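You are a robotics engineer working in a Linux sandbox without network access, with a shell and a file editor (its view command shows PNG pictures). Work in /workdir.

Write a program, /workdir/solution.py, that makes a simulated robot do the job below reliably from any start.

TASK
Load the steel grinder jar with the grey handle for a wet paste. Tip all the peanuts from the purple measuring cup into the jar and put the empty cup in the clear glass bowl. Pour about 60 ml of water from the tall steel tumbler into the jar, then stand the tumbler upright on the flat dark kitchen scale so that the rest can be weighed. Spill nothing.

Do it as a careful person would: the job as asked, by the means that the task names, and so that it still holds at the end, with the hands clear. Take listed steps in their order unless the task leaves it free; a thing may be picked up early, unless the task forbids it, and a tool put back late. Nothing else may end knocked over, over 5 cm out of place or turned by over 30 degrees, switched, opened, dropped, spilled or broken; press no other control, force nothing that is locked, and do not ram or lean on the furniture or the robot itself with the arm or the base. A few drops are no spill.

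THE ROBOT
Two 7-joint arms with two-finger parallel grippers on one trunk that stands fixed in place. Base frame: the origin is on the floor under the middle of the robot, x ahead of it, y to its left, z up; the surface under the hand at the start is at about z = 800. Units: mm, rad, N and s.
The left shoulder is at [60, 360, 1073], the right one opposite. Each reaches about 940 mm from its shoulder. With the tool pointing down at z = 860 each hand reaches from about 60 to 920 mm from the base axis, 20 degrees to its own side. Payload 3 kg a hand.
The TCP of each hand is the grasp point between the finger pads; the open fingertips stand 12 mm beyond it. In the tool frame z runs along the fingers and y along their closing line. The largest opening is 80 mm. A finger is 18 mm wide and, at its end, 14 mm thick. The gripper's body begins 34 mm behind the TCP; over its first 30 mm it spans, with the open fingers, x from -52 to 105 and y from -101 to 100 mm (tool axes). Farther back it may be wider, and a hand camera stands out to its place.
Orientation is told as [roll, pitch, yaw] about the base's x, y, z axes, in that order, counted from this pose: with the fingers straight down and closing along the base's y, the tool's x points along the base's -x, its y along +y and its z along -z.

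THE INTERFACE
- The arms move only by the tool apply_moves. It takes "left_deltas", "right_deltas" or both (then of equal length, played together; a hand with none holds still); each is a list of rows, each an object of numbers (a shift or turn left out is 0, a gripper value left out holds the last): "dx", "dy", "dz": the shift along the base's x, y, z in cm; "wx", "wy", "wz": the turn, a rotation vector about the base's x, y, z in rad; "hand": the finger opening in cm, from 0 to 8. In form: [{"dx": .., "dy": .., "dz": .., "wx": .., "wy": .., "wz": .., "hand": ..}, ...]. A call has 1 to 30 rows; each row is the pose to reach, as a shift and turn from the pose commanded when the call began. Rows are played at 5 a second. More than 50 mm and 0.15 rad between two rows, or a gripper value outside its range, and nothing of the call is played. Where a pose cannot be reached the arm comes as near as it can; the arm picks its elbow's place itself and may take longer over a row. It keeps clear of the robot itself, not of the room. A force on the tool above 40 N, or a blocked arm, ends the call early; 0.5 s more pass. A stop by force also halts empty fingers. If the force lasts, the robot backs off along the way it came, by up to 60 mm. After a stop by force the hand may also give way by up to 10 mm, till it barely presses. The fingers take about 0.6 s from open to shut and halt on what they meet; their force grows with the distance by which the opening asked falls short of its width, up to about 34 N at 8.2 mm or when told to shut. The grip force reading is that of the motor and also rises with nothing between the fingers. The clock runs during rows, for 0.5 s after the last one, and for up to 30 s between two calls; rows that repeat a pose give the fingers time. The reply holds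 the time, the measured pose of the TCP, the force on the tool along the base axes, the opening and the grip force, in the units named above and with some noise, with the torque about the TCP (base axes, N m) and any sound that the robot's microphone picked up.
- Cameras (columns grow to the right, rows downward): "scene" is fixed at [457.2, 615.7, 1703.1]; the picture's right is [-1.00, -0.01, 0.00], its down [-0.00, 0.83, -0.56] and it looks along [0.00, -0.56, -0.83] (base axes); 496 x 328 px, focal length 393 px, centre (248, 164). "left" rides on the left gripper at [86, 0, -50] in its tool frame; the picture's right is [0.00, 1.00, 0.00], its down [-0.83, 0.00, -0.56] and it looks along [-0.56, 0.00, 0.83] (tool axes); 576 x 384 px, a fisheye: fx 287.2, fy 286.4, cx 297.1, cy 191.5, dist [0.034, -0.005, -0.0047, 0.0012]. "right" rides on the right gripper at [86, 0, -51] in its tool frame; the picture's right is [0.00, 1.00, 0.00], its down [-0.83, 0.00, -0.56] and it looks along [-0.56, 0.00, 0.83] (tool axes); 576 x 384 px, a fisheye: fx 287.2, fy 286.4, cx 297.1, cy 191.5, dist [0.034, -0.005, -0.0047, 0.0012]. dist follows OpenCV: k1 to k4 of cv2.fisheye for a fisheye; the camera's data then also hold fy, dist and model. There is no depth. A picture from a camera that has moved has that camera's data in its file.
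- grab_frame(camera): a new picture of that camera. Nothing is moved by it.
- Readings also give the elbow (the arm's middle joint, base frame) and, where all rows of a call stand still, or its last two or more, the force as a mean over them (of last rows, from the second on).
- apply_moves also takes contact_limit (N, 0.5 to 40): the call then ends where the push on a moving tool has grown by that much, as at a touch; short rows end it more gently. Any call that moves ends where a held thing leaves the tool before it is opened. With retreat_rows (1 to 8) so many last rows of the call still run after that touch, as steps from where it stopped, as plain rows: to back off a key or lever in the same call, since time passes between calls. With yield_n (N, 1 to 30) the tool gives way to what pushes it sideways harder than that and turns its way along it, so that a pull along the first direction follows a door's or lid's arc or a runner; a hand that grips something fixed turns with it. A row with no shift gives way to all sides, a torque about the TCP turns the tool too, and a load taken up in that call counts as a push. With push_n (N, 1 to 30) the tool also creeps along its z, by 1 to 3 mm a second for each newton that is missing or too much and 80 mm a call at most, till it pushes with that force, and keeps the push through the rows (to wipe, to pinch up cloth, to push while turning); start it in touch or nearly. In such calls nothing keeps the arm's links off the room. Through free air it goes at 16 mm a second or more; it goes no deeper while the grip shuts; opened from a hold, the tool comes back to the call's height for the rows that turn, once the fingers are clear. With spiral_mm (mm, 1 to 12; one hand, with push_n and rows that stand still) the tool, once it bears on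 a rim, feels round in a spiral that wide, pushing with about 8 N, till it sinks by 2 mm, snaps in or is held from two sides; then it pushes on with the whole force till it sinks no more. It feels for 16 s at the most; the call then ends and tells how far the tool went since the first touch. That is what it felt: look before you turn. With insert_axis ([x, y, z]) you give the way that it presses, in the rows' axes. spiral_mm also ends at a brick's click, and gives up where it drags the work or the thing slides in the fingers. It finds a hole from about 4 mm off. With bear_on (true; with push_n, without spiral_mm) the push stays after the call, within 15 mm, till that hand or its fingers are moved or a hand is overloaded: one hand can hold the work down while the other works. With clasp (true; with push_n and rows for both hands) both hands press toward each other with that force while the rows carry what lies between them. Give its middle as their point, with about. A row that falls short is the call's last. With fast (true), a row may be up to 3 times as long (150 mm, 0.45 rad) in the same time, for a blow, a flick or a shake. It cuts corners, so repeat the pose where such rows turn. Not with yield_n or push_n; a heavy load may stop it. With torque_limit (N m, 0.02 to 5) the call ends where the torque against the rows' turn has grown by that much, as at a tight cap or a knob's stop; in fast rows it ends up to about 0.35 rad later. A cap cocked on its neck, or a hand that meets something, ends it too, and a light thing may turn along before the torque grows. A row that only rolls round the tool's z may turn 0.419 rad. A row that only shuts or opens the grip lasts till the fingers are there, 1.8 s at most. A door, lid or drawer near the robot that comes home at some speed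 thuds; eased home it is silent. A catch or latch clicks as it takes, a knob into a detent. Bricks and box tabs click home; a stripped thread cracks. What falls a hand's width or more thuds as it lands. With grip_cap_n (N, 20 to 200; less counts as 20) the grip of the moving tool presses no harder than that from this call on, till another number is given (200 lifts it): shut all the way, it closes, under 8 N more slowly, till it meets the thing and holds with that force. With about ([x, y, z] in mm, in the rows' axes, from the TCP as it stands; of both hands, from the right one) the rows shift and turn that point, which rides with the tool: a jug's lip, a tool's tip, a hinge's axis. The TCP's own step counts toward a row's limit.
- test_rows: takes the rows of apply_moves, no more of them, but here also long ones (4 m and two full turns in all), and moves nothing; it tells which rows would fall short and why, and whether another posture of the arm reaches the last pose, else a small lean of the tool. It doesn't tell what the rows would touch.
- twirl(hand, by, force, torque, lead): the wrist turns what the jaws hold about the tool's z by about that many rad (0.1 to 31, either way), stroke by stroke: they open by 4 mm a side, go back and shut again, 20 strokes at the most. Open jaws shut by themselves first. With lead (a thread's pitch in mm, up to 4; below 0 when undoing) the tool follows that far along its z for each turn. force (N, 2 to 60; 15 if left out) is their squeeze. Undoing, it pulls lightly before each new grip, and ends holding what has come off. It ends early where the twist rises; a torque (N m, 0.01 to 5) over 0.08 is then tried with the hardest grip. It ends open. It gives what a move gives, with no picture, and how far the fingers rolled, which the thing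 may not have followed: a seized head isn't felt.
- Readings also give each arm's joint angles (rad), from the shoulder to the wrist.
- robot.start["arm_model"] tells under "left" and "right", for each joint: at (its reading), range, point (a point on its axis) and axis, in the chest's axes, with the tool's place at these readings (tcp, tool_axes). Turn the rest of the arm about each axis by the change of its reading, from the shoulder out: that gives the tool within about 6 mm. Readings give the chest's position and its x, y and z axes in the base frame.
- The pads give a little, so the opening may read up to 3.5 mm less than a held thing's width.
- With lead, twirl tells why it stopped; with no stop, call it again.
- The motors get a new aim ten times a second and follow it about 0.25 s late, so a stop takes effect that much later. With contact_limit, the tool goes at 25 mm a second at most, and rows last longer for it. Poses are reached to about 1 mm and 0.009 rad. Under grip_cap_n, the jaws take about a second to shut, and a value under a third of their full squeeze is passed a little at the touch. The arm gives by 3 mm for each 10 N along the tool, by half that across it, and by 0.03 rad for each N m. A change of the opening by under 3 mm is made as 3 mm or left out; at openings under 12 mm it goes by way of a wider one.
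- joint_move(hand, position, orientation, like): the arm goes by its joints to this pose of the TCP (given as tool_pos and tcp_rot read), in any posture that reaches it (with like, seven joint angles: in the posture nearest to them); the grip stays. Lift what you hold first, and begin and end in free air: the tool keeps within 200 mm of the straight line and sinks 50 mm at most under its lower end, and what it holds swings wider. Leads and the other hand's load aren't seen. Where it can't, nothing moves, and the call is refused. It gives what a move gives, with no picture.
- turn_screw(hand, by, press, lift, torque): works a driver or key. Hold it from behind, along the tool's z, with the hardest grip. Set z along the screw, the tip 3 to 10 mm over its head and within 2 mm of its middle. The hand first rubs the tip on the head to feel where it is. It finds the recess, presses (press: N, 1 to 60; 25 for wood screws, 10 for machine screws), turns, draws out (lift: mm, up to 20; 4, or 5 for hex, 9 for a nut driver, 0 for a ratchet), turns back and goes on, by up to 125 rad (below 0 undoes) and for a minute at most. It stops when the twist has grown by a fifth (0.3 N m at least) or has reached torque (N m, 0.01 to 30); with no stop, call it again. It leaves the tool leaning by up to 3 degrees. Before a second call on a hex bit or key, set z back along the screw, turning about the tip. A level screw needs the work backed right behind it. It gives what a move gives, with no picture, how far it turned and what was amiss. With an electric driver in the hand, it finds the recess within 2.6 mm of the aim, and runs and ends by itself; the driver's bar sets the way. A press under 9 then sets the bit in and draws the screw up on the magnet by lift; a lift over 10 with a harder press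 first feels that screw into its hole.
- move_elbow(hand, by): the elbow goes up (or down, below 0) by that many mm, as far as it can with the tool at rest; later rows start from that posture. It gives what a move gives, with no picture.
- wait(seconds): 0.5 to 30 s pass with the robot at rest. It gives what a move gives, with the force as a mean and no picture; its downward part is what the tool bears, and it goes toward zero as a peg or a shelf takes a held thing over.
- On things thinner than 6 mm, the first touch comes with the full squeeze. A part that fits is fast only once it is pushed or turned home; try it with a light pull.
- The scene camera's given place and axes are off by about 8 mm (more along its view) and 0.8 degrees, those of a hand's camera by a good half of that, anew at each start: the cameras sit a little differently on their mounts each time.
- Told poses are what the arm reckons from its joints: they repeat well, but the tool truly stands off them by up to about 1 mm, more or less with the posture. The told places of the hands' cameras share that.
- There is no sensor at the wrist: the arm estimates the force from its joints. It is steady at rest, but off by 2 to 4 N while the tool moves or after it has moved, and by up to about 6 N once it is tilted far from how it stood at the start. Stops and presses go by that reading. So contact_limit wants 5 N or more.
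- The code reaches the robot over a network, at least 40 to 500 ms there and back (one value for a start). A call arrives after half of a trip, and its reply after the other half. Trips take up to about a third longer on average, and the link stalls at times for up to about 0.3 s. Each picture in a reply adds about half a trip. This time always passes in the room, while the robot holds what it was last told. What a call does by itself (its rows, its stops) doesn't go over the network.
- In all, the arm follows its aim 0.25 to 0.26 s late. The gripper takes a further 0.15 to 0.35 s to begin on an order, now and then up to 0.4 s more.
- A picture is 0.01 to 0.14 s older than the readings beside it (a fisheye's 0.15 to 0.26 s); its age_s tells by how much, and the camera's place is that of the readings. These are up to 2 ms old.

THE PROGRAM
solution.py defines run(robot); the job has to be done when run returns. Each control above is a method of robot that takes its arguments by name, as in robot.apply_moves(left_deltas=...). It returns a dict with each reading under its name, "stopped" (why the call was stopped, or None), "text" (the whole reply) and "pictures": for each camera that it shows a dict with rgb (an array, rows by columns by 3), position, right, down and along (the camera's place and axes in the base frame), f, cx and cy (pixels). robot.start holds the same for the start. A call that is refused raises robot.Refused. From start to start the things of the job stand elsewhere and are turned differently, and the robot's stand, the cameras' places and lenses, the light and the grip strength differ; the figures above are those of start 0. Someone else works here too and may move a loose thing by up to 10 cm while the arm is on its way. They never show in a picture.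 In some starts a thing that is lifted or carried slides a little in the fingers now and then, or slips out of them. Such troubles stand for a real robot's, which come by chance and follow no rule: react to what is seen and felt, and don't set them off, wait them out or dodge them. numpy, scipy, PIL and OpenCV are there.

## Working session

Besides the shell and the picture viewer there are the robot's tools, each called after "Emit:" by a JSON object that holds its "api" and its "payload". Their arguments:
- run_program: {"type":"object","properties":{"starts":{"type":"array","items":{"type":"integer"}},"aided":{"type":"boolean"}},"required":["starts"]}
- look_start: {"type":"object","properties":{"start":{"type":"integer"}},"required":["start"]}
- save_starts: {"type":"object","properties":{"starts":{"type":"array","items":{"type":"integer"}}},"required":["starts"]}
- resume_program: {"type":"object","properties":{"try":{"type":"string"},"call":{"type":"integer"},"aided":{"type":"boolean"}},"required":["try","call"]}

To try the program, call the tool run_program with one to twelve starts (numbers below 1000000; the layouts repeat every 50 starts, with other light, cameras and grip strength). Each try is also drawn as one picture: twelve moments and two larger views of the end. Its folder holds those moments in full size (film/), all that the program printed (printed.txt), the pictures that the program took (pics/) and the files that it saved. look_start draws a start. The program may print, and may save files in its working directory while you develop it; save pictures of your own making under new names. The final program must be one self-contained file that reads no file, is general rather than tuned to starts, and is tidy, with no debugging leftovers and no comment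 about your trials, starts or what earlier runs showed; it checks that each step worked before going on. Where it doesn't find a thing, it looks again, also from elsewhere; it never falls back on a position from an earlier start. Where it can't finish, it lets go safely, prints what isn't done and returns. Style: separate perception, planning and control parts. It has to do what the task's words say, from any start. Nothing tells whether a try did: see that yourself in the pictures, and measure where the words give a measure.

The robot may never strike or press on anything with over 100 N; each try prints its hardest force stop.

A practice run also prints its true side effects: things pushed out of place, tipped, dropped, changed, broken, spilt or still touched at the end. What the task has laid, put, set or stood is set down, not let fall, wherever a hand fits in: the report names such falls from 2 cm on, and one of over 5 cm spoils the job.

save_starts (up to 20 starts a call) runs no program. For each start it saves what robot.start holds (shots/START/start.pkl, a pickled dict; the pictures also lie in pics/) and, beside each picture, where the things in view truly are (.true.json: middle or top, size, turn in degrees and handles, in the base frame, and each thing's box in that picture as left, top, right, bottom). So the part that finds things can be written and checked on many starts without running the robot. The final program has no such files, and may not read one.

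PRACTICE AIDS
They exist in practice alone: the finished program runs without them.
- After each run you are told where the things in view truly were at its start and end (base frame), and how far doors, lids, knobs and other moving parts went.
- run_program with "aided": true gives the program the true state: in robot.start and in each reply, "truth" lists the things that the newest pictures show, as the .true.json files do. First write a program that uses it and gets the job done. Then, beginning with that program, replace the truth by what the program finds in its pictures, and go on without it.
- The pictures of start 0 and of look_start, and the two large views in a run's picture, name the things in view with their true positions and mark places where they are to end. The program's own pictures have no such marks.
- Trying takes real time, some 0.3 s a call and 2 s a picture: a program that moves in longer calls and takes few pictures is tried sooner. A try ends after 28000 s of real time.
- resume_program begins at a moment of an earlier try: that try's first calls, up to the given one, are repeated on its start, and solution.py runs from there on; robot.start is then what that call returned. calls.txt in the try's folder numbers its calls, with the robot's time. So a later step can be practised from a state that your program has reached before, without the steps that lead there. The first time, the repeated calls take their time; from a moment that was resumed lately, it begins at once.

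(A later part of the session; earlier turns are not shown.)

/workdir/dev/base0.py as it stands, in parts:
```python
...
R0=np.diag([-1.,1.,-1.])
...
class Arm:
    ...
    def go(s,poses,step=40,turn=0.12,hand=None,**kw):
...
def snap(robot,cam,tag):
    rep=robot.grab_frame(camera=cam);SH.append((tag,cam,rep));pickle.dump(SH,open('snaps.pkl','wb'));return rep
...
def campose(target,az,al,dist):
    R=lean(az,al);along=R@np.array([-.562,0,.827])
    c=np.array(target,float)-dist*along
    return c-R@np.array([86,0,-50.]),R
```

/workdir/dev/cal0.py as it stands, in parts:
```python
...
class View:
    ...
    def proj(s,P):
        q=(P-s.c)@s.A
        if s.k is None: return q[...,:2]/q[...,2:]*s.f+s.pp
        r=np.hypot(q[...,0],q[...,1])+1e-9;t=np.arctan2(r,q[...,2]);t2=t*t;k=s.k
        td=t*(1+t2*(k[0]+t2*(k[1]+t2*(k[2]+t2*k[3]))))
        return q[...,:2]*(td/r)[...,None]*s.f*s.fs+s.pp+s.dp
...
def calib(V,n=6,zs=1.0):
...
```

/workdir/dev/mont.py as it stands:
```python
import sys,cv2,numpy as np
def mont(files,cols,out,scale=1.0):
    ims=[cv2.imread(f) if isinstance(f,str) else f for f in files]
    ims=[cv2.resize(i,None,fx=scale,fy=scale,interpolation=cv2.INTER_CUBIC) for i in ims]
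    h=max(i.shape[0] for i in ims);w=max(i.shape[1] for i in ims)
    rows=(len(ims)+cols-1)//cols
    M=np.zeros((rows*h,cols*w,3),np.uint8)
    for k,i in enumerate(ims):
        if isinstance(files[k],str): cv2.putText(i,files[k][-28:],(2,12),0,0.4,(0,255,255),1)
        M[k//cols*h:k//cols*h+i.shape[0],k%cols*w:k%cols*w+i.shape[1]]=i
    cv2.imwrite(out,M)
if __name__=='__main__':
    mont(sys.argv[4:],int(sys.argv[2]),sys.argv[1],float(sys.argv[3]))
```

```bash
cd /workdir; cat > dev/ik0.py <<'E'
import numpy as np,pickle
from scipy.spatial.transform import Rotation as Rot
np.set_printoptions(precision=2,suppress=True,linewidth=200)
class Chain:
    def __init__(s,m):
        s.at=np.array(m['at']);s.lo,s.hi=np.array(m['range']).T
        s.pt=np.array(m['point'])+[0,0,1073];s.ax=np.array(m['axis']);s.ax/=np.linalg.norm(s.ax,axis=1)[:,None]
        s.tcp=np.array(m['tcp'])+[0,0,1073];s.R=Rot.from_matrix(np.array(m['tool_axes']).T).as_matrix()
    def fk(s,q):
        R=np.eye(3);t=np.zeros(3);P=[];A=[]
        Rs=Rot.from_rotvec(s.ax*(q-s.at)[:,None]).as_matrix()
        for i in range(7):
            P.append(R@s.pt[i]+t);A.append(R@s.ax[i])
            t=t+R@(s.pt[i]-Rs[i]@s.pt[i]);R=R@Rs[i]
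        p=R@s.tcp+t;P=np.array(P);A=np.array(A)
        return p,R@s.R,np.vstack([np.cross(A,p-P).T/1000,A.T]),P
model,LOG=pickle.load(open('runs/003_start0/log.pkl','rb'))
C={k:Chain(v) for k,v in model.items()}
if __name__=='__main__':
  for side,q0,a,b,q1,dt,txt in LOG[:96]:
    c=C[side];q=np.array(q0);w=Rot.from_matrix(b[1]@a[1].T).as_rotvec()
    for k in list(np.linspace(0,1,15))+[1,1]:
        p=a[0]+(b[0]-a[0])*k;R=Rot.from_rotvec(w*k).as_matrix()@a[1]
        for _ in range(2):
            pp,RR,J,_=c.fk(q);e=np.r_[(p-pp)/1000,Rot.from_matrix(R@RR.T).as_rotvec()]
            q=q+J.T@np.linalg.solve(J@J.T+1e-4*np.eye(6),e)
    print(np.array(q1),np.array(q1)-q,'%.1f'%dt,'%.1f'%np.linalg.norm(c.fk(np.array(q1))[0]-b[0]),txt[0][60:120] if txt else '')
E
python3 dev/ik0.py
```

```text
[ 0.18 -0.02  0.15  2.02  0.46  1.08  0.44] [ 0.  0.  0. -0.  0.  0. -0.] 1.6 1.2 
[0.25 0.26 0.25 1.87 0.94 0.76 0.5 ] [ 0.  0.  0. -0. -0. -0. -0.] 1.6 1.0 
[ 0.04  0.2   0.2   1.87  0.91  1.19 -0.25] [-0. -0.  0.  0. -0. -0. -0.] 2.0 1.4 
[-0.11  0.24  0.14  1.72  0.71  1.56 -0.92] [-0. -0.  0.  0.  0.  0. -0.] 1.8 1.2 
[ 0.16  0.2   0.27  1.87  0.78  0.68 -0.48] [ 0. -0.  0.  0. -0. -0.  0.] 1.6 0.9 
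[ 0.91  0.56 -0.33  1.5  -0.02  0.26  0.79] [-0.01 -0.    0.01 -0.   -0.01  0.01  0.01] 1.7 1.1 
[ 0.89  0.14 -0.26  2.13  0.07  0.13  0.72] [-0.01 -0.    0.01  0.    0.01 -0.01 -0.01] 1.6 1.1 
[ 0.93 -0.26 -0.31  2.58  0.26  0.15  0.59] [ 0.03 -0.   -0.03  0.   -0.03 -0.01  0.02] 1.6 0.9 
[ 0.33 -0.04 -0.03  1.94  0.36  1.23 -1.22] [-0.    0.01  0.   -0.01 -0.    0.01 -0.  ] 1.4 2.8 
[ 0.34  0.19  0.02  1.73  0.73  1.16 -1.19] [-0.    0.01  0.01 -0.01 -0.01  0.01  0.01] 1.4 1.9 
[ 0.36  0.49  0.02  1.26  0.42  1.61 -1.2 ] [-0.    0.01  0.01 -0.01 -0.01  0.   -0.  ] 1.7 0.5 
[ 0.39  0.95  0.07  0.51  0.19  2.12 -1.23] [-0.02 -0.11 -0.05  0.17  0.13 -0.13  0.04] 1.8 7.8 w 4 (row 4: the arm is stretched; short by 9.0 mm and 0.122 
[ 0.35  0.14  0.04  1.75 -0.17  1.35 -1.33] [-0.1   0.    0.11 -0.01 -0.01  0.01  0.01] 2.7 1.4 
[ 0.25 -0.3  -0.02  2.32 -0.61  0.84 -1.2 ] [-0.    0.    0.   -0.    0.01  0.   -0.01] 1.7 0.9 
[ 0.35  0.01  0.06  1.93 -0.18  1.15 -1.06] [-0.  0.  0. -0.  0.  0. -0.] 2.3 1.1 
[ 0.38  0.34  0.13  1.52  0.18  1.33 -0.85] [-0.01  0.    0.01 -0.   -0.    0.    0.  ] 1.6 0.5 
[ 0.28 -0.66  0.02  2.64 -0.23  0.76 -2.51] [ 0.04 -0.   -0.04  0.   -0.03  0.    0.03] 1.6 1.0 
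[ 0.33 -1.02 -0.15  3.03 -0.76  0.32 -2.49] [ 0.1   0.   -0.14 -0.03 -0.27  0.05  0.19] 1.7 2.2 
[ 0.76 -0.39 -0.14  2.43 -0.26  0.81 -2.53] [ 0.02 -0.   -0.02 -0.   -0.01  0.    0.01] 1.6 0.5 
[ 0.82  0.31 -0.13  1.53  0.24  1.44 -2.67] [-0.01  0.    0.02 -0.   -0.    0.    0.01] 1.6 1.2 
[ 0.88  0.35 -0.19  1.5   0.09  1.46 -2.14] [-0.01 -0.    0.02  0.   -0.01 -0.    0.01] 1.6 0.3 
[ 0.93  0.46 -0.26  1.36  0.01  1.61 -1.64] [-0.01 -0.01  0.02  0.   -0.01 -0.    0.01] 1.6 0.8 
[ 0.88 -0.28 -0.41  2.33 -0.02  0.92 -1.64] [ 0.04 -0.01 -0.04  0.01 -0.01 -0.01  0.02] 1.6 0.7 
[ 0.63 -0.84 -0.67  2.77 -0.02  0.65 -1.87] [-0.01 -0.    0.    0.    0.01 -0.   -0.01] 1.7 1.1 
[ 0.04 -0.32  0.18  2.29 -0.26  1.03  0.73] [-0.   -0.    0.    0.    0.   -0.01  0.  ] 1.6 0.4 
[-0.11 -0.27  0.33  2.33 -0.63  0.99  1.34] [-0.   -0.    0.    0.01 -0.   -0.01  0.  ] 1.6 0.7 
[ 0.02  0.24  0.45  1.68 -0.66  1.41  1.25] [ 0.01 -0.   -0.01  0.    0.   -0.    0.  ] 1.6 1.1 
[ 0.41  0.97  0.35  0.47 -0.78  1.95  0.93] [-0.19  0.48  0.48 -0.88 -0.43  0.39 -0.06] 2.0 33.5 w 5 (row 5: the arm is stretched; short by 33.0 mm and 0.052
[-0.2   0.27  0.68  1.61 -0.37  1.42  0.97] [-0.02  0.    0.02 -0.   -0.01  0.01  0.01] 1.6 1.9 
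[-0.38 -0.18  0.59  2.08  0.22  1.25  0.49] [ 0.  0. -0. -0. -0.  0.  0.] 2.0 0.3 
[-0.38  0.44  0.52  1.43  0.17  1.71  0.67] [ 0.01 -0.   -0.01 -0.   -0.    0.    0.  ] 1.5 0.7 
[-0.23  1.05  0.47  0.48  0.18  2.24  0.86] [ 0.03 -0.18 -0.33  0.22  0.18 -0.18 -0.23] 2.6 51.9 w 3 (row 3: the arm is stretched; short by 23.0 mm and 0.087
[ 0.23 -0.3  -0.12  2.17  0.12  1.46 -1.62] [ 0.    0.   -0.   -0.    0.01 -0.   -0.  ] 1.3 0.9 
[ 0.21 -0.28 -0.23  2.15  0.15  1.7  -1.93] [-0.  0. -0. -0.  0.  0.  0.] 1.2 0.4 
[ 0.21 -0.02 -0.12  1.94 -0.05  1.41 -1.26] [-0.    0.    0.   -0.    0.   -0.    0.01] 1.8 1.7 
[ 0.3   0.4  -0.13  1.46 -0.35  1.48 -0.56] [-0.01  0.    0.01 -0.   -0.    0.    0.  ] 2.0 1.2 
[ 0.36 -0.31 -0.17  2.37 -0.01  0.82 -1.32] [ 0.04 -0.   -0.03  0.01 -0.01 -0.01  0.01] 2.2 0.8 
[ 0.7  -0.87 -0.49  2.79  0.35  0.84 -2.17] [ 0. -0. -0.  0. -0. -0. -0.] 2.2 1.5 
[ 1.05 -0.41 -0.73  2.41  0.6   0.66 -2.35] [ 0.01  0.   -0.01 -0.   -0.    0.01  0.  ] 1.5 1.5 
[ 1.14  0.2  -0.92  1.89  1.14  0.87 -2.59] [-0.01  0.    0.01 -0.01 -0.01  0.01  0.01] 1.4 1.0 
[ 0.34 -0.12  0.1   1.99 -0.07  1.38 -2.35] [ 0.  0.  0. -0. -0. -0.  0.] 1.2 1.5 
[ 0.43  0.09  0.2   1.72 -0.15  1.55 -2.36] [-0.  0.  0. -0. -0.  0.  0.] 1.4 0.8 
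[ 0.46  0.28  0.17  1.62 -0.33  1.17 -2.02] [-0.01  0.    0.01 -0.   -0.    0.    0.  ] 1.5 1.3 
[ 0.56  0.56  0.06  1.37 -0.61  0.89 -1.6 ] [-0.01  0.    0.01 -0.   -0.01  0.    0.  ] 1.6 1.6 
[ 0.58  0.46 -0.01  1.48 -0.72  1.09 -1.57] [-0.   -0.    0.01  0.   -0.    0.    0.01] 1.3 1.1 
[ 0.6   0.4  -0.07  1.57 -0.84  1.28 -1.57] [-0.   -0.    0.    0.   -0.01  0.    0.  ] 1.2 0.9 
[ 0.58  1.03 -0.07  0.43 -0.53  1.94 -2.33] [-0.04 -0.05  0.19  0.08 -0.19 -0.07  0.1 ] 1.9 7.8 w 6 (row 6: the arm is stretched; short by 8.0 mm and 0.087 
[ 0.58  1.01 -0.07  0.46 -0.54  1.94 -2.33] [ -0.63  -6.48 -43.25 -30.47  -5.74  -6.44   7.54] 0.8 65.5 w 1 (row 1: the arm is stretched; short by 9.0 mm and 0.105 
[ 0.14 -0.12 -0.01  2.06  0.09  1.4   0.37] [-0.    0.    0.   -0.01  0.    0.01  0.  ] 1.2 1.3 
[ 0.09  0.04 -0.06  1.96  0.19  1.53  0.52] [-0.    0.01  0.   -0.01  0.    0.01 -0.  ] 1.3 1.4 
[ 0.26 -0.14  0.13  2.15  0.13  1.42  0.77] [-0.    0.    0.01 -0.01 -0.01  0.    0.01] 1.4 1.0 
[ 0.41 -0.11  0.34  2.11  0.08  1.41  1.05] [-0.01  0.    0.   -0.   -0.    0.   -0.  ] 2.2 1.9 
[ 0.36  0.26  0.3   1.65 -0.01  1.22  0.76] [ 0.    0.01  0.   -0.01 -0.    0.01  0.  ] 2.3 1.0 
[ 0.44  1.01  0.3   0.44 -0.04  1.41  0.45] [-0.   -0.02 -0.    0.03 -0.   -0.01  0.01] 2.9 4.3 w 5 (row 5: the arm is stretched; short by 5.0 mm and 0.0 ra
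[0.16 0.13 0.21 1.81 0.02 0.94 0.59] [-0.3  -1.48  0.02  2.69  0.21 -1.18  0.06] 3.0 3.1 
[ 0.   -0.27  0.07  2.28 -0.13  0.9   0.72] [ 0.   -0.01 -0.    0.01 -0.01  0.01  0.  ] 2.6 3.9 
[ 0.31  0.08 -0.04  1.84  0.16  1.18 -1.54] [ 0.    0.    0.   -0.01 -0.    0.01 -0.  ] 1.4 1.6 
[ 0.27  0.48  0.03  1.34  0.31  1.24 -1.81] [-0.01 -0.    0.01  0.01 -0.   -0.    0.  ] 1.6 0.8 
[ 0.08  0.55  0.03  1.23  0.58  1.53 -1.55] [-0.01  0.    0.01 -0.01 -0.01  0.    0.  ] 1.7 1.1 
[-0.1   0.57  0.02  1.25  0.85  1.68 -1.24] [-0.01 -0.    0.01  0.01 -0.   -0.01  0.  ] 1.6 0.8 
[ 0.05  1.01  0.08  0.46  0.61  2.06 -1.1 ] [ 0.4   0.76 -0.51 -1.59  0.45  0.65  0.1 ] 2.2 57.5 w 4 (row 4: the arm is stretched; short by 9.0 mm and 0.035 
[ 0.05  1.02  0.1   0.45  0.58  2.07 -1.1 ] [-3.96  2.82  0.51 -2.6  -5.08 -1.35  5.6 ] 1.8 197.7 w 1 (row 1: the arm is stretched; short by 23.0 mm and 0.105
[ 0.15  0.27 -0.02  1.57  0.23  1.59 -1.33] [ 0.12 -1.22  0.11  2.2  -0.35 -0.93 -0.33] 1.9 0.4 
[ 0.19 -0.16 -0.01  2.11 -0.16  1.31 -1.24] [-0.   -0.    0.    0.   -0.   -0.01 -0.  ] 1.5 1.4 
[ 0.38  0.03  0.15  1.83 -0.01  1.28 -1.85] [-0. -0. -0.  0. -0. -0.  0.] 2.3 1.2 
[ 0.58  0.53  0.22  1.13 -0.12  1.5  -1.39] [-0.01  0.    0.01  0.   -0.01  0.    0.  ] 1.7 0.9 
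[ 0.36  0.3   0.19  1.63 -0.23  0.91 -1.97] [-0.01  0.    0.01 -0.   -0.    0.   -0.  ] 2.4 2.2 
[ 0.01  0.34  0.3   1.82 -0.06  0.33 -2.77] [-0.01  0.    0.01 -0.   -0.01 -0.    0.01] 2.3 1.5 
[-0.02  0.12  0.34  1.96  0.23  0.61 -2.49] [-0.   -0.    0.01  0.   -0.01 -0.    0.01] 1.6 2.9 
[-0.05 -0.09  0.32  2.08  0.53  0.87 -2.22] [ 0.  0. -0. -0. -0.  0.  0.] 2.5 0.5 
[ 0.03 -0.14  0.41  2.14  0.3   1.01 -2.2 ] [ 0.01  0.   -0.01  0.   -0.   -0.01  0.01] 1.5 1.3 
[ 0.12 -0.11  0.53  2.13  0.1   1.19 -2.16] [ 0.01  0.   -0.01 -0.   -0.01 -0.    0.01] 1.6 0.8 
[0.13 0.42 0.15 1.27 0.18 1.85 0.01] [ 0. -0.  0. -0. -0. -0. -0.] 1.5 1.5 
[0.18 0.9  0.2  0.49 0.19 2.27 0.05] [ 2.77  1.3   5.47  2.82 12.37 -8.68 15.25] 1.5 92.5 w 2 (row 2: the arm is stretched; short by 13.0 mm and 0.052
[0.39 0.45 0.24 1.24 0.1  1.92 0.18] [-0.01  0.    0.01  0.   -0.   -0.    0.  ] 1.8 0.6 
[ 0.67  0.5   0.33  1.18 -0.03  1.97  0.46] [-0.  0.  0. -0. -0.  0. -0.] 1.6 0.9 
[ 0.66  0.47  0.17  1.23 -0.24  1.78  0.77] [-0. -0. -0.  0. -0. -0. -0.] 1.9 1.2 
[ 0.67  0.59  0.01  1.09 -0.46  1.68  1.14] [ 0.    0.   -0.   -0.01  0.01  0.   -0.  ] 1.8 0.9 
[ 0.52  0.15  0.04  1.73 -0.06  1.52  1.19] [-0.   -0.    0.    0.01  0.   -0.   -0.  ] 1.4 1.0 
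[ 0.43 -0.2  -0.03  2.21  0.33  1.49  1.09] [-0.01 -0.    0.01  0.01  0.   -0.01 -0.01] 1.4 0.5 
[ 0.2  -0.37  0.11  2.29 -0.38  1.29 -1.  ] [-0.05 -0.    0.04  0.    0.01 -0.01 -0.01] 1.4 0.9 
[ 0.15 -0.42  0.24  2.42 -0.69  1.42 -0.77] [ 0.    0.   -0.   -0.01  0.    0.01 -0.  ] 1.4 0.8 
[ 0.15 -0.13  0.03  2.11 -0.28  1.3  -1.3 ] [ 0.    0.    0.   -0.01  0.    0.01 -0.01] 1.8 1.7 
[ 0.05  0.3  -0.03  1.58  0.2   1.58 -1.8 ] [-0.   -0.01  0.    0.   -0.   -0.   -0.  ] 2.5 2.5 
[ 0.25  0.37 -0.03  1.49 -0.31  1.38 -1.67] [-0.    0.    0.01 -0.01  0.    0.01 -0.  ] 1.8 2.0 
[ 0.44  0.48 -0.11  1.44 -0.88  1.23 -1.5 ] [-0.   -0.    0.01 -0.   -0.    0.01 -0.  ] 2.0 1.7 
[ 0.41  0.18 -0.1   1.85 -0.89  0.91 -1.24] [-0. -0.  0.  0. -0.  0.  0.] 1.2 1.3 
[ 0.37 -0.07 -0.12  2.16 -0.97  0.61 -0.98] [-0.   -0.    0.01  0.   -0.    0.    0.01] 1.2 1.9 
[ 0.39 -0.28  0.02  2.26  0.07  0.95 -2.62] [ 0.   -0.   -0.   -0.   -0.    0.    0.01] 1.6 1.1 
[ 0.53 -0.19  0.03  2.29  0.2   0.67 -2.98] [ 0.    0.   -0.   -0.   -0.    0.01  0.  ] 1.4 1.1 
[ 0.39  0.19 -0.01  1.71 -0.11  1.45 -2.24] [-0.  0.  0. -0.  0.  0. -0.] 2.5 1.1 
[ 0.27  0.94 -0.14  0.56 -0.06  2.36 -1.86] [-0.05  0.26  0.08 -0.53 -0.04  0.17 -0.09] 2.4 22.6 w 8 (row 8: the arm is stretched; short by 8.0 mm and 0.052 
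[ 0.29  0.65 -0.09  0.97  0.24  1.86 -1.84] [ 0.04  0.   -0.07  0.    0.03  0.   -0.02] 1.8 0.8 
[ 0.28  0.5   0.03  1.25  0.5   1.35 -1.99] [-0.01  0.    0.02  0.   -0.01 -0.    0.  ] 2.3 1.6 
[ 0.33  0.83 -0.02  0.63  0.27  1.78 -1.82] [-0.   -0.03  0.01  0.05 -0.01 -0.03 -0.01] 1.6 1.6 
[ 0.33  0.92 -0.02  0.46  0.27  1.86 -1.8 ] [-0.01 -0.37 -0.18  0.71  0.44 -0.5   0.15] 0.8 19.5 w 1 (row 1: the arm is stretched; short by 6.0 mm and 0.087 
```

```bash
cd /workdir; cat dev/base0.py - > solution.py <<'E'
def run(robot):
    L=Arm(robot,'left');Rr=Arm(robot,'right')
    d=np.radians
    def look(A,tag,target,az,al,dist):
        p,R=campose(target,d(az),d(al),dist)
        A.go([(p,R)]);robot.wait(seconds=0.8);snap(robot,A.side,tag)
    def up(A,z=1100):
        A.go([([A.p[0],A.p[1],z],A.R)])
    cup=[576,-60,820];tum=[427,92,860];jar=[771,139,860];bowl=[430,-423,840]
    look(Rr,'s',[520,-200,800],180,15,450)
    look(Rr,'s',[520,-200,800],120,25,400)
    look(Rr,'s',[520,-200,800],50,34,350)
    look(Rr,'cup',cup,20,34,170)
    look(Rr,'cup',cup,68,0,170)
    look(Rr,'cup',cup,158,34,160)
    look(Rr,'cup',cup,200,0,170)
    look(Rr,'cup',cup,248,0,170)
    look(Rr,'cup',cup,248,-25,190)
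    look(Rr,'cup',[576,-60,830],248,-42,190)
    up(Rr)
    look(Rr,'bowl',bowl,180,34,280)
    look(Rr,'bowl',bowl,100,0,280)
    look(Rr,'bowl',[430,-423,860],90,-35,260)
    up(Rr,1150)
    Rr.go([([450,-400,1200],R0)])
    look(L,'s',[520,200,800],180,15,450)
    look(L,'s',[520,200,800],240,25,400)
    look(L,'s',[520,200,800],310,34,350)
    look(L,'jar',jar,320,34,260)
    look(L,'jar',jar,240,0,260)
    look(L,'jar',jar,150,-20,260)
    up(L)
    look(L,'tum',tum,180,34,180)
    look(L,'tum',tum,230,10,180)
    look(L,'tum',tum,130,10,180)
    look(L,'tum',tum,90,-20,190)
    look(L,'tum',tum,90,-42,190)
    up(L)
E
```

```text
(no output)
```

Emit:
{"api": "run_program", "payload": {"starts": [3], "aided": true}}

```text
start 3: the program ran to its end; ended at 90 s after 77 calls; force stops 0; side effects: none; picture: runs/004_start3/film.png
truly, at the start (base frame, mm): measuring cup middle [576.0, -60.0, 817.0], turned -22.0 degrees; grinder jar middle [789.0, 153.0, 856.0], turned -143.0 degrees; glass mixing bowl middle [430.0, -423.0, 844.0], turned 57.0 degrees; water tumbler middle [427.0, 92.0, 848.0], turned -24.0 degrees; kitchen scale pan top [478.0, 300.0, 818.0], turned -90.0 degrees; kitchen scale middle [460.0, 300.0, 809.0], turned -90.0 degrees; tablespoon middle [721.0, -195.0, 809.0], turned -101.0 degrees; kitchen scale tare button middle [374.0, 245.0, 819.0], slid to -0.0 (shut 0.0, open 2.0); coconut slice middle [729.0, -139.0, 811.0], turned -102.0 degrees; coconut slice middle [724.0, -128.0, 806.0], turned -101.0 degrees; coconut slice middle [740.0, -140.0, 808.0], turned -101.0 degrees; grinder jar lid middle [695.0, 335.0, 823.0], turned -90.0 degrees
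truly, at the end (base frame, mm): measuring cup middle [576.0, -60.0, 817.0], turned -22.0 degrees; grinder jar middle [789.0, 153.0, 856.0], turned -143.0 degrees; glass mixing bowl middle [430.0, -423.0, 844.0], turned 57.0 degrees; water tumbler middle [427.0, 92.0, 848.0], turned -24.0 degrees; kitchen scale pan top [478.0, 300.0, 818.0], turned -90.0 degrees; coconut slice middle [724.0, -128.0, 806.0], turned -101.0 degrees; tablespoon middle [721.0, -195.0, 809.0], turned -101.0 degrees; coconut slice middle [729.0, -139.0, 811.0], turned -102.0 degrees; coconut slice middle [740.0, -140.0, 808.0], turned -101.0 degrees; kitchen scale tare button middle [374.0, 245.0, 819.0], slid to -0.0 (shut 0.0, open 2.0); kitchen scale middle [460.0, 300.0, 809.0], turned -90.0 degrees; dough ball middle [655.0, -460.0, 816.0]; jar spindle middle [771.0, 139.0, 831.0], turned to -0.0 degrees (shut 0.0, open 360.0); small steel plate middle [675.0, -500.0, 809.0], turned -90.0 degrees; dough ball middle [714.0, -502.0, 817.0]; grinder jar lid middle [695.0, 335.0, 823.0], turned -90.0 degrees
truly, parts that move: kitchen scale tare button slides from 0 (shut) to 2 (open) mm: -0 at the start, -0 to -0 on the way, -0 at the end; jar spindle turns from 0 (shut) to 360 (open) degrees: -0 at the start, -0 to -0 on the way, -0 at the end; lid latch slides from 0 (shut) to 9 (open) mm: 0 at the start, 0 to 0 on the way, 0 at the end; pulse button slides from 0 (shut) to 4 (open) mm: -0 at the start, -0 to -0 on the way, -0 at the end; speed dial turns from 0 (shut) to 135 (open) degrees: 0 at the start, 0 to 0 on the way, 0 at the end
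: [0.059, -0.3, 0.096, 2.016, 0.028, 1.426, 0.147]
left_elbow: [44.1, 352.9, 1399.0]
right_tool_pos: [534.7, -141.7, 936.6]
right_tcp_rot: [-0.271, 0.36, -2.702]
right_contact_force: [0.0, 0.4, -0.4]
right_moment: [0.11, 0.05, -0.09]
right_width: 80.1
right_gripper_force: 0.0
right_joint angles: [-0.473, 0.567, 0.969, 1.906, 2.854, -0.567, 0.066]
right_elbow: [277.0, -395.1, 1315.1]
right hand out of reach, approached as far as the arm can: row 1 (row 1: joint 5, 6 at its end (1 is at the shoulder); short by 11.0 mm and 0.087 rad)
right joints allow a turn about the tool's z of: [1.92, -3.84]
chest position: [-0.3, -0.4, 1073.0]
chest axes: [[1.0, 0.0, 0.0001], [0.0, 1.0, 0.0001], [-0.0001, -0.0001, 1.0]]
left t 43.2 err 0.7 0.003 q [0.136, -0.302, 0.19, 2.136, 0.133, 1.553, 0.29] F [0.2, 0.2, 0.8] M [-0.07, 0.02, 0.06] w 80.1 0.1 None
left t 47.1 err 0.8 0.006 q [0.024, -0.138, 0.162, 2.121, 0.44, 1.339, 1.091] F [-0.1, -1.3, -0.6] M [-0.17, -0.02, -0.03] w 80.1 0.2 None
left t 51.5 err 0.5 0.004 q [-0.026, -0.456, 0.269, 2.679, 0.913, 0.588, 1.812] F [1.8, -1.1, 0.6] M [0.0, -0.05, -0.23] w 80.1 0.0 None
left t 55.9 err 1.7 0.001 q [0.705, 0.363, -0.473, 1.89, 0.859, 0.508, 2.072] F [1.4, -0.6, 0.1] M [-0.2, -0.13, -0.25] w 80.1 0.0 None
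left t 60.8 err 1.3 0.004 q [0.639, 0.672, -0.379, 1.25, 0.246, 1.265, 1.306] F [0.4, -0.3, 1.5] M [0.02, -0.02, -0.16] w 80.1 0.0 None
left t 66.4 err 1.1 0.005 q [0.386, 0.22, -0.131, 2.103, 0.25, 0.497, -0.459] F [0.8, -0.1, 0.5] M [-0.17, -0.09, -0.18] w 80.1 0.0 None
left t 69.1 err 0.4 0.005 q [0.387, 0.086, -0.145, 1.993, 0.159, 0.738, -0.375] F [0.7, -1.3, 0.3] M [-0.05, -0.18, -0.13] w 80.1 0.0 None
left t 71.5 err 0.6 0.002 q [0.583, 0.288, -0.112, 1.984, 0.288, 1.422, 0.346] F [1.2, 0.1, 1.1] M [-0.04, 0.16, -0.04] w 80.1 0.1 None
left t 75.4 err 0.8 0.008 q [0.654, -0.096, -0.073, 2.494, 0.239, 0.778, 1.286] F [0.6, -1.7, 1.3] M [0.2, 0.05, -0.15] w 80.1 0.0 None
left t 80.6 err 0.3 0.005 q [0.684, -0.023, -0.04, 2.375, -0.047, 0.965, -0.201] F [-0.1, -0.9, 0.5] M [0.12, 0.01, -0.07] w 80.1 0.0 None
left t 84.3 err 0.2 0.004 q [0.829, -0.239, -0.372, 2.707, 0.447, 0.546, -1.487] F [0.7, -1.8, 0.0] M [-0.02, -0.04, -0.13] w 80.1 0.1 None
left t 87.2 err 1.0 0.006 q [0.976, -0.188, -0.695, 2.726, 1.107, 0.66, -2.236] F [0.4, -0.8, -0.9] M [-0.2, -0.1, -0.18] w 80.1 0.1 None
left t 90.3 err 0.3 0.005 q [0.707, -0.593, -0.452, 2.646, 0.586, 0.897, -1.614] F [1.1, -0.5, -1.4] M [-0.23, 0.0, -0.25] w 80.1 0.1 None
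```

```bash
cd /workdir; cat > dev/t1.py <<'E'
import sys;sys.path.insert(0,'dev')
from cal0 import *
from mont import mont
S=pickle.load(open('runs/004_start3/snaps.pkl','rb'))
fix={}
for cam in ('left','right'):
    V=[View(r['pictures'][c]) for t,c,r in S if c==cam and t=='s']
    calib(V,6,100)
    V=[View(r['pictures'][c]) for t,c,r in S if c==cam]
    calib(V,6,100);fix[cam]=calib(V,6,100);calib(V,9,100)
pickle.dump(fix,open('dev/fix004.pkl','wb'))
mont([np.ascontiguousarray(r['pictures'][c]['rgb'][60:320,130:470,::-1]) for t,c,r in S if t!='s'],5,'/tmp/m1.png',1.1)
E
python3 dev/t1.py | cut -c1-260
```

```text
[74, 75, 79]
[-3.3280e+00 -1.9451e+00  6.3946e+00  6.6559e+00  2.5000e-03  2.7000e-03
 -1.2300e-02] med 0.22848675577859012
[[0.2, 0.3], [0.2, -0.0], [-0.0, -0.2]]
[74, 75, 79, 1, 43, 13, 27, 42, 49, 6, 10, 41, 59, 17, 10, 59, 37, 28, 22, 22, 12, 1, 5, 18, 30, 17, 25, 14, 13, 6, 15, 26, 25, 2, 11, 32, 2, 6, 14, 21, 14, 11, 9, 20, 6, 3, 9, 57]
[-8.8740e-01 -1.2047e+00  4.9286e+00 -2.2836e+00 -2.4000e-03  0.0000e+00
  1.9000e-03] med 0.29969815796664534
[[0.5, 0.4], [0.5, 0.2], [-0.2, -0.0], [0.3, -0.2], [0.2, -0.2], [0.1, -0.4], [0.1, 0.3], [-0.3, -0.1], [-0.2, -0.1], [0.2, -0.1], [0.7, 1.0], [0.0, 0.2], [0.1, 0.2], [0.0, 0.6], [-0.0, 0.3], [0.1, 0.0], [-0.2, 0.2], [-0.3, -0.2], [0.2, 0.3], [-0.4, 0.0], [-0.
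[79, 77, 82, 1, 47, 13, 23, 38, 50, 9, 10, 59, 61, 51, 11, 62, 43, 27, 3, 23, 23, 10, 1, 4, 18, 33, 19, 30, 17, 15, 8, 21, 41, 39, 30, 13, 33, 3, 9, 16, 33, 42, 39, 20, 13, 41, 7, 8, 13, 76]
[-1.0946e+00 -1.2611e+00  4.7076e+00 -2.2519e+00 -3.0000e-03  1.0000e-04
  2.0000e-03] med 0.28264326041534105
[[0.4, 0.5], [0.4, 0.3], [-0.2, -0.0], [0.0, -0.4], [0.1, -0.2], [0.0, -0.3], [0.1, 0.4], [-0.4, -0.0], [-0.3, 0.0], [0.2, -0.1], [0.6, 0.9], [-0.1, 0.1], [0.2, 0.2], [-0.1, 0.5], [-0.0, 0.3], [-0.1, -0.0], [-0.3, 0.6], [-0.3, -0.4], [0.3, -2.4], [0.1, 0.3], [
[77, 75, 82, 1, 48, 13, 23, 39, 50, 9, 10, 60, 61, 51, 11, 63, 42, 27, 3, 23, 23, 10, 1, 4, 18, 33, 20, 29, 16, 15, 8, 21, 41, 39, 30, 13, 34, 3, 9, 16, 32, 42, 39, 21, 13, 38, 7, 7, 13, 75]
[-1.0828e+00 -1.4698e+00  4.5615e+00 -2.0616e+00 -1.0000e-04 -3.9000e-03
  2.0000e-03 -3.0000e-04 -1.2879e+00 -8.5340e-01] med 0.2650827614533
[[0.4, 0.4], [0.3, 0.2], [-0.1, -0.0], [-0.2, -0.2], [-0.1, -0.2], [0.1, -0.2], [0.2, 0.5], [-0.4, -0.0], [-0.4, 0.2], [0.1, -0.1], [0.5, 0.7], [-0.1, 0.1], [0.2, 0.2], [0.1, 0.4], [-0.1, 0.4], [-0.1, -0.0], [-0.1, 0.5], [-0.1, -0.3], [0.3, -2.8], [0.1, 0.1], 
[104, 91, 99]
[-1.9440e+00 -1.3836e+00  8.4610e-01  2.3980e+00  1.9000e-03 -2.4000e-03
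 -2.3000e-03] med 0.14685359757356764
[[0.1, -0.2], [0.1, -0.0], [0.0, 0.2]]
[104, 91, 99, 20, 45, 38, 17, 27, 31, 28, 13, 25, 30, 26, 42, 14, 24, 30, 23, 41, 54, 21, 35, 26, 47, 26, 19, 16, 22, 40, 25, 47, 20, 13, 12, 56, 21, 43, 26, 44, 18, 11, 12, 44, 60, 35, 41, 52, 33, 25, 21, 19, 39, 41, 40, 35, 41, 54, 31, 25, 20, 19, 35, 38, 37
[ 1.0058e+00 -2.9770e+00  1.0436e+00 -3.8583e+00  1.3000e-03  1.0000e-04
 -2.0000e-03] med 0.2363975236622764
[[0.1, 0.0], [-0.1, 0.5], [-0.2, 0.6], [0.2, 0.0], [0.0, 0.3], [0.3, -0.1], [0.0, -0.5], [-0.1, -0.1], [0.1, -0.6], [-0.2, -0.6], [0.1, -0.5], [-0.2, -0.2], [0.1, -0.8], [-0.2, -0.6], [0.0, -0.2], [0.3, -0.5], [0.1, -0.2], [0.3, -0.8], [0.1, -0.6], [0.3, -0.1]
[109, 94, 102, 22, 50, 41, 17, 25, 35, 31, 13, 24, 32, 27, 45, 14, 26, 33, 26, 45, 57, 22, 39, 29, 52, 29, 20, 18, 23, 42, 27, 49, 21, 14, 13, 59, 21, 47, 26, 47, 19, 12, 12, 46, 60, 35, 42, 52, 36, 30, 22, 20, 41, 43, 40, 37, 43, 54, 33, 28, 21, 20, 36, 38, 3
[ 9.6970e-01 -2.9290e+00  1.0360e+00 -3.8664e+00  1.3000e-03  0.0000e+00
 -2.2000e-03] med 0.22969850224325228
[[0.1, -0.0], [-0.0, 0.4], [-0.2, 0.6], [0.1, 0.1], [0.0, 0.3], [0.3, -0.3], [0.0, -0.4], [-0.1, -0.0], [0.1, -0.6], [-0.2, -0.5], [0.0, -0.5], [-0.1, -0.2], [0.1, -0.8], [-0.2, -0.6], [0.0, -0.2], [0.3, -0.5], [0.1, -0.2], [0.3, -0.8], [-0.0, -0.6], [0.3, -0.
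[109, 94, 102, 22, 50, 41, 17, 25, 35, 31, 13, 24, 32, 27, 45, 14, 26, 33, 26, 45, 57, 22, 39, 29, 52, 29, 20, 18, 23, 42, 27, 49, 21, 14, 13, 59, 21, 47, 26, 47, 19, 12, 12, 46, 60, 36, 42, 52, 36, 30, 22, 20, 41, 43, 40, 36, 43, 54, 33, 28, 21, 20, 36, 38, 3
[ 8.3930e-01 -2.9709e+00  1.1797e+00 -4.2787e+00  3.7000e-03 -1.4000e-03
 -2.8000e-03  3.0000e-03 -5.6480e-01 -5.4130e-01] med 0.23332344931558424
[[0.3, -0.0], [0.1, 0.2], [-0.2, 0.4], [0.2, 0.3], [0.0, 0.4], [0.3, -0.1], [0.1, -0.1], [-0.2, 0.1], [0.1, -0.4], [-0.2, -0.5], [0.1, -0.3], [-0.1, -0.1], [0.1, -0.5], [-0.1, -0.6], [0.1, -0.2], [0.4, -0.2], [0.1, -0.0], [0.3, -0.5], [0.0, -0.6], [0.3, -0.1],
```

View /tmp/m1.png

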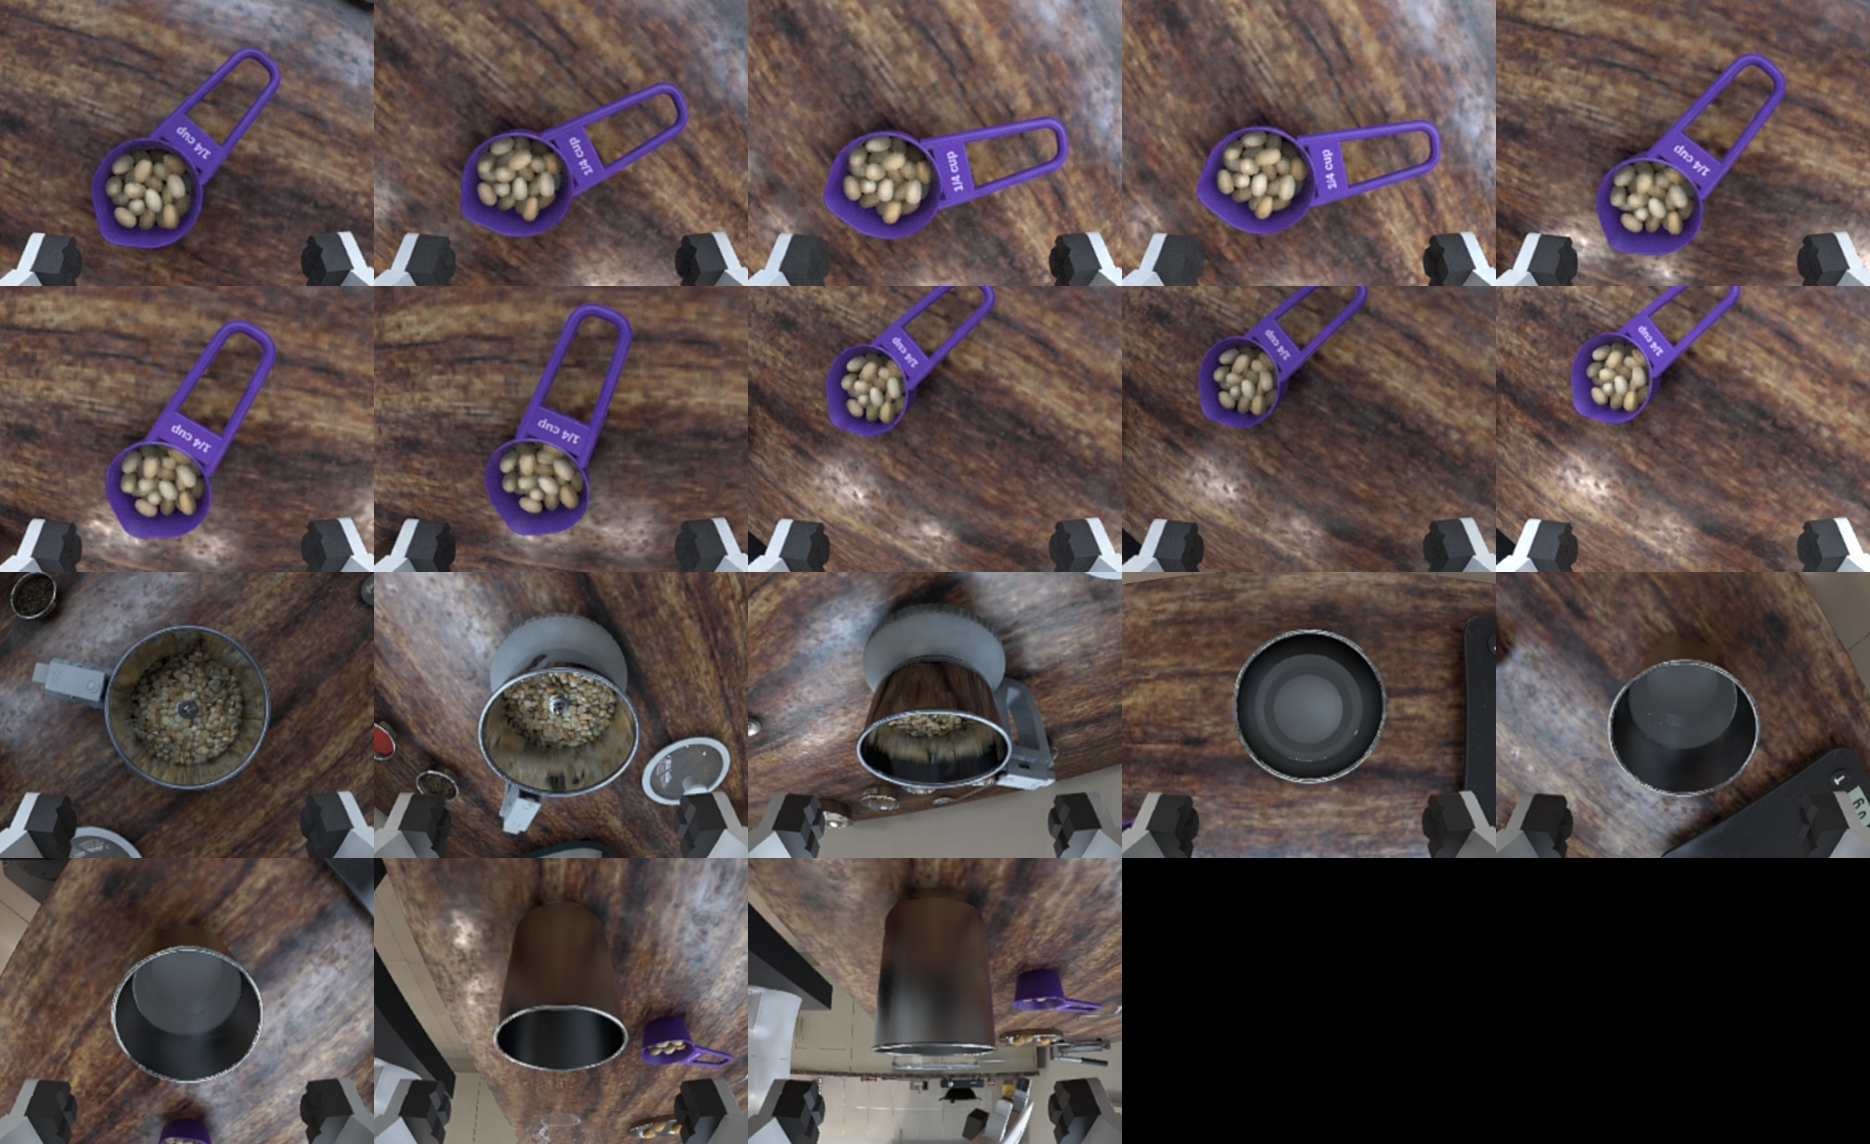

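```bash
cd /workdir; cat > dev/t2.py <<'E'
import sys;sys.path.insert(0,'dev')
from cal0 import *
from mont import mont
S=pickle.load(open('runs/004_start3/snaps.pkl','rb'));fix=pickle.load(open('dev/fix004.pkl','rb'))
V=[View(r['pictures'][c],fix[c]) for t,c,r in S if t!='s']
def plane(v,o,a,b,ra,rb,s=4,step=10,gain=1.3):
    A,B=np.meshgrid(np.arange(ra[0],ra[1],1/s),np.arange(rb[1],rb[0],-1/s))
    uv=v.proj(np.array(o,float)+A[...,None]*a+B[...,None]*b).astype(np.float32)
    im=cv2.convertScaleAbs(cv2.remap(v.rgb,uv[...,0],uv[...,1],cv2.INTER_CUBIC)[...,::-1],alpha=gain).copy()
    for x in range(-200,200,step):
        for y in range(-200,200,step):
            cv2.circle(im,(int((x-ra[0])*s),int((rb[1]-y)*s)),1 if x*y else 2,(0,255,0) if x%50 and y%50 else (0,255,255),-1)
    return im
def side(v,c,ra,rb,s):
    d=np.array([c[0]-v.c[0],c[1]-v.c[1],0]);d/=np.linalg.norm(d)
    return plane(v,[*c,800],np.array([d[1],-d[0],0]),np.array([0,0,1.]),ra,rb,s)
if __name__=='__main__':
    y=np.radians(-22);a=np.array([np.cos(y),np.sin(y),0]);b=np.array([-a[1],a[0],0]);z=np.array([0,0,1.])
    I=[plane(V[2],[576,-60,834],a,b,(-75,75),(-45,45)),plane(V[6],[576,-60,834],a,b,(-75,75),(-45,45)),plane(V[17],[576,-60,800],a,z,(-75,75),(-25,65))]
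    I+=[side(V[17],[427,92],(-75,75),(-10,110),4),plane(V[13],[427,92,895],a,b,(-75,75),(-60,60)),side(V[12],[771,139],(-120,120),(-40,150),2.5)]
    y=np.radians(37);a=np.array([np.cos(y),np.sin(y),0]);b=np.array([-a[1],a[0],0])
    I+=[plane(V[k],[771,139,900],a,b,(-75,125),(-75,75),3) for k in (10,11,12)]
    mont(I,3,'/tmp/m1.png')
E
python3 dev/t2.py
```

```text
(no output)
```

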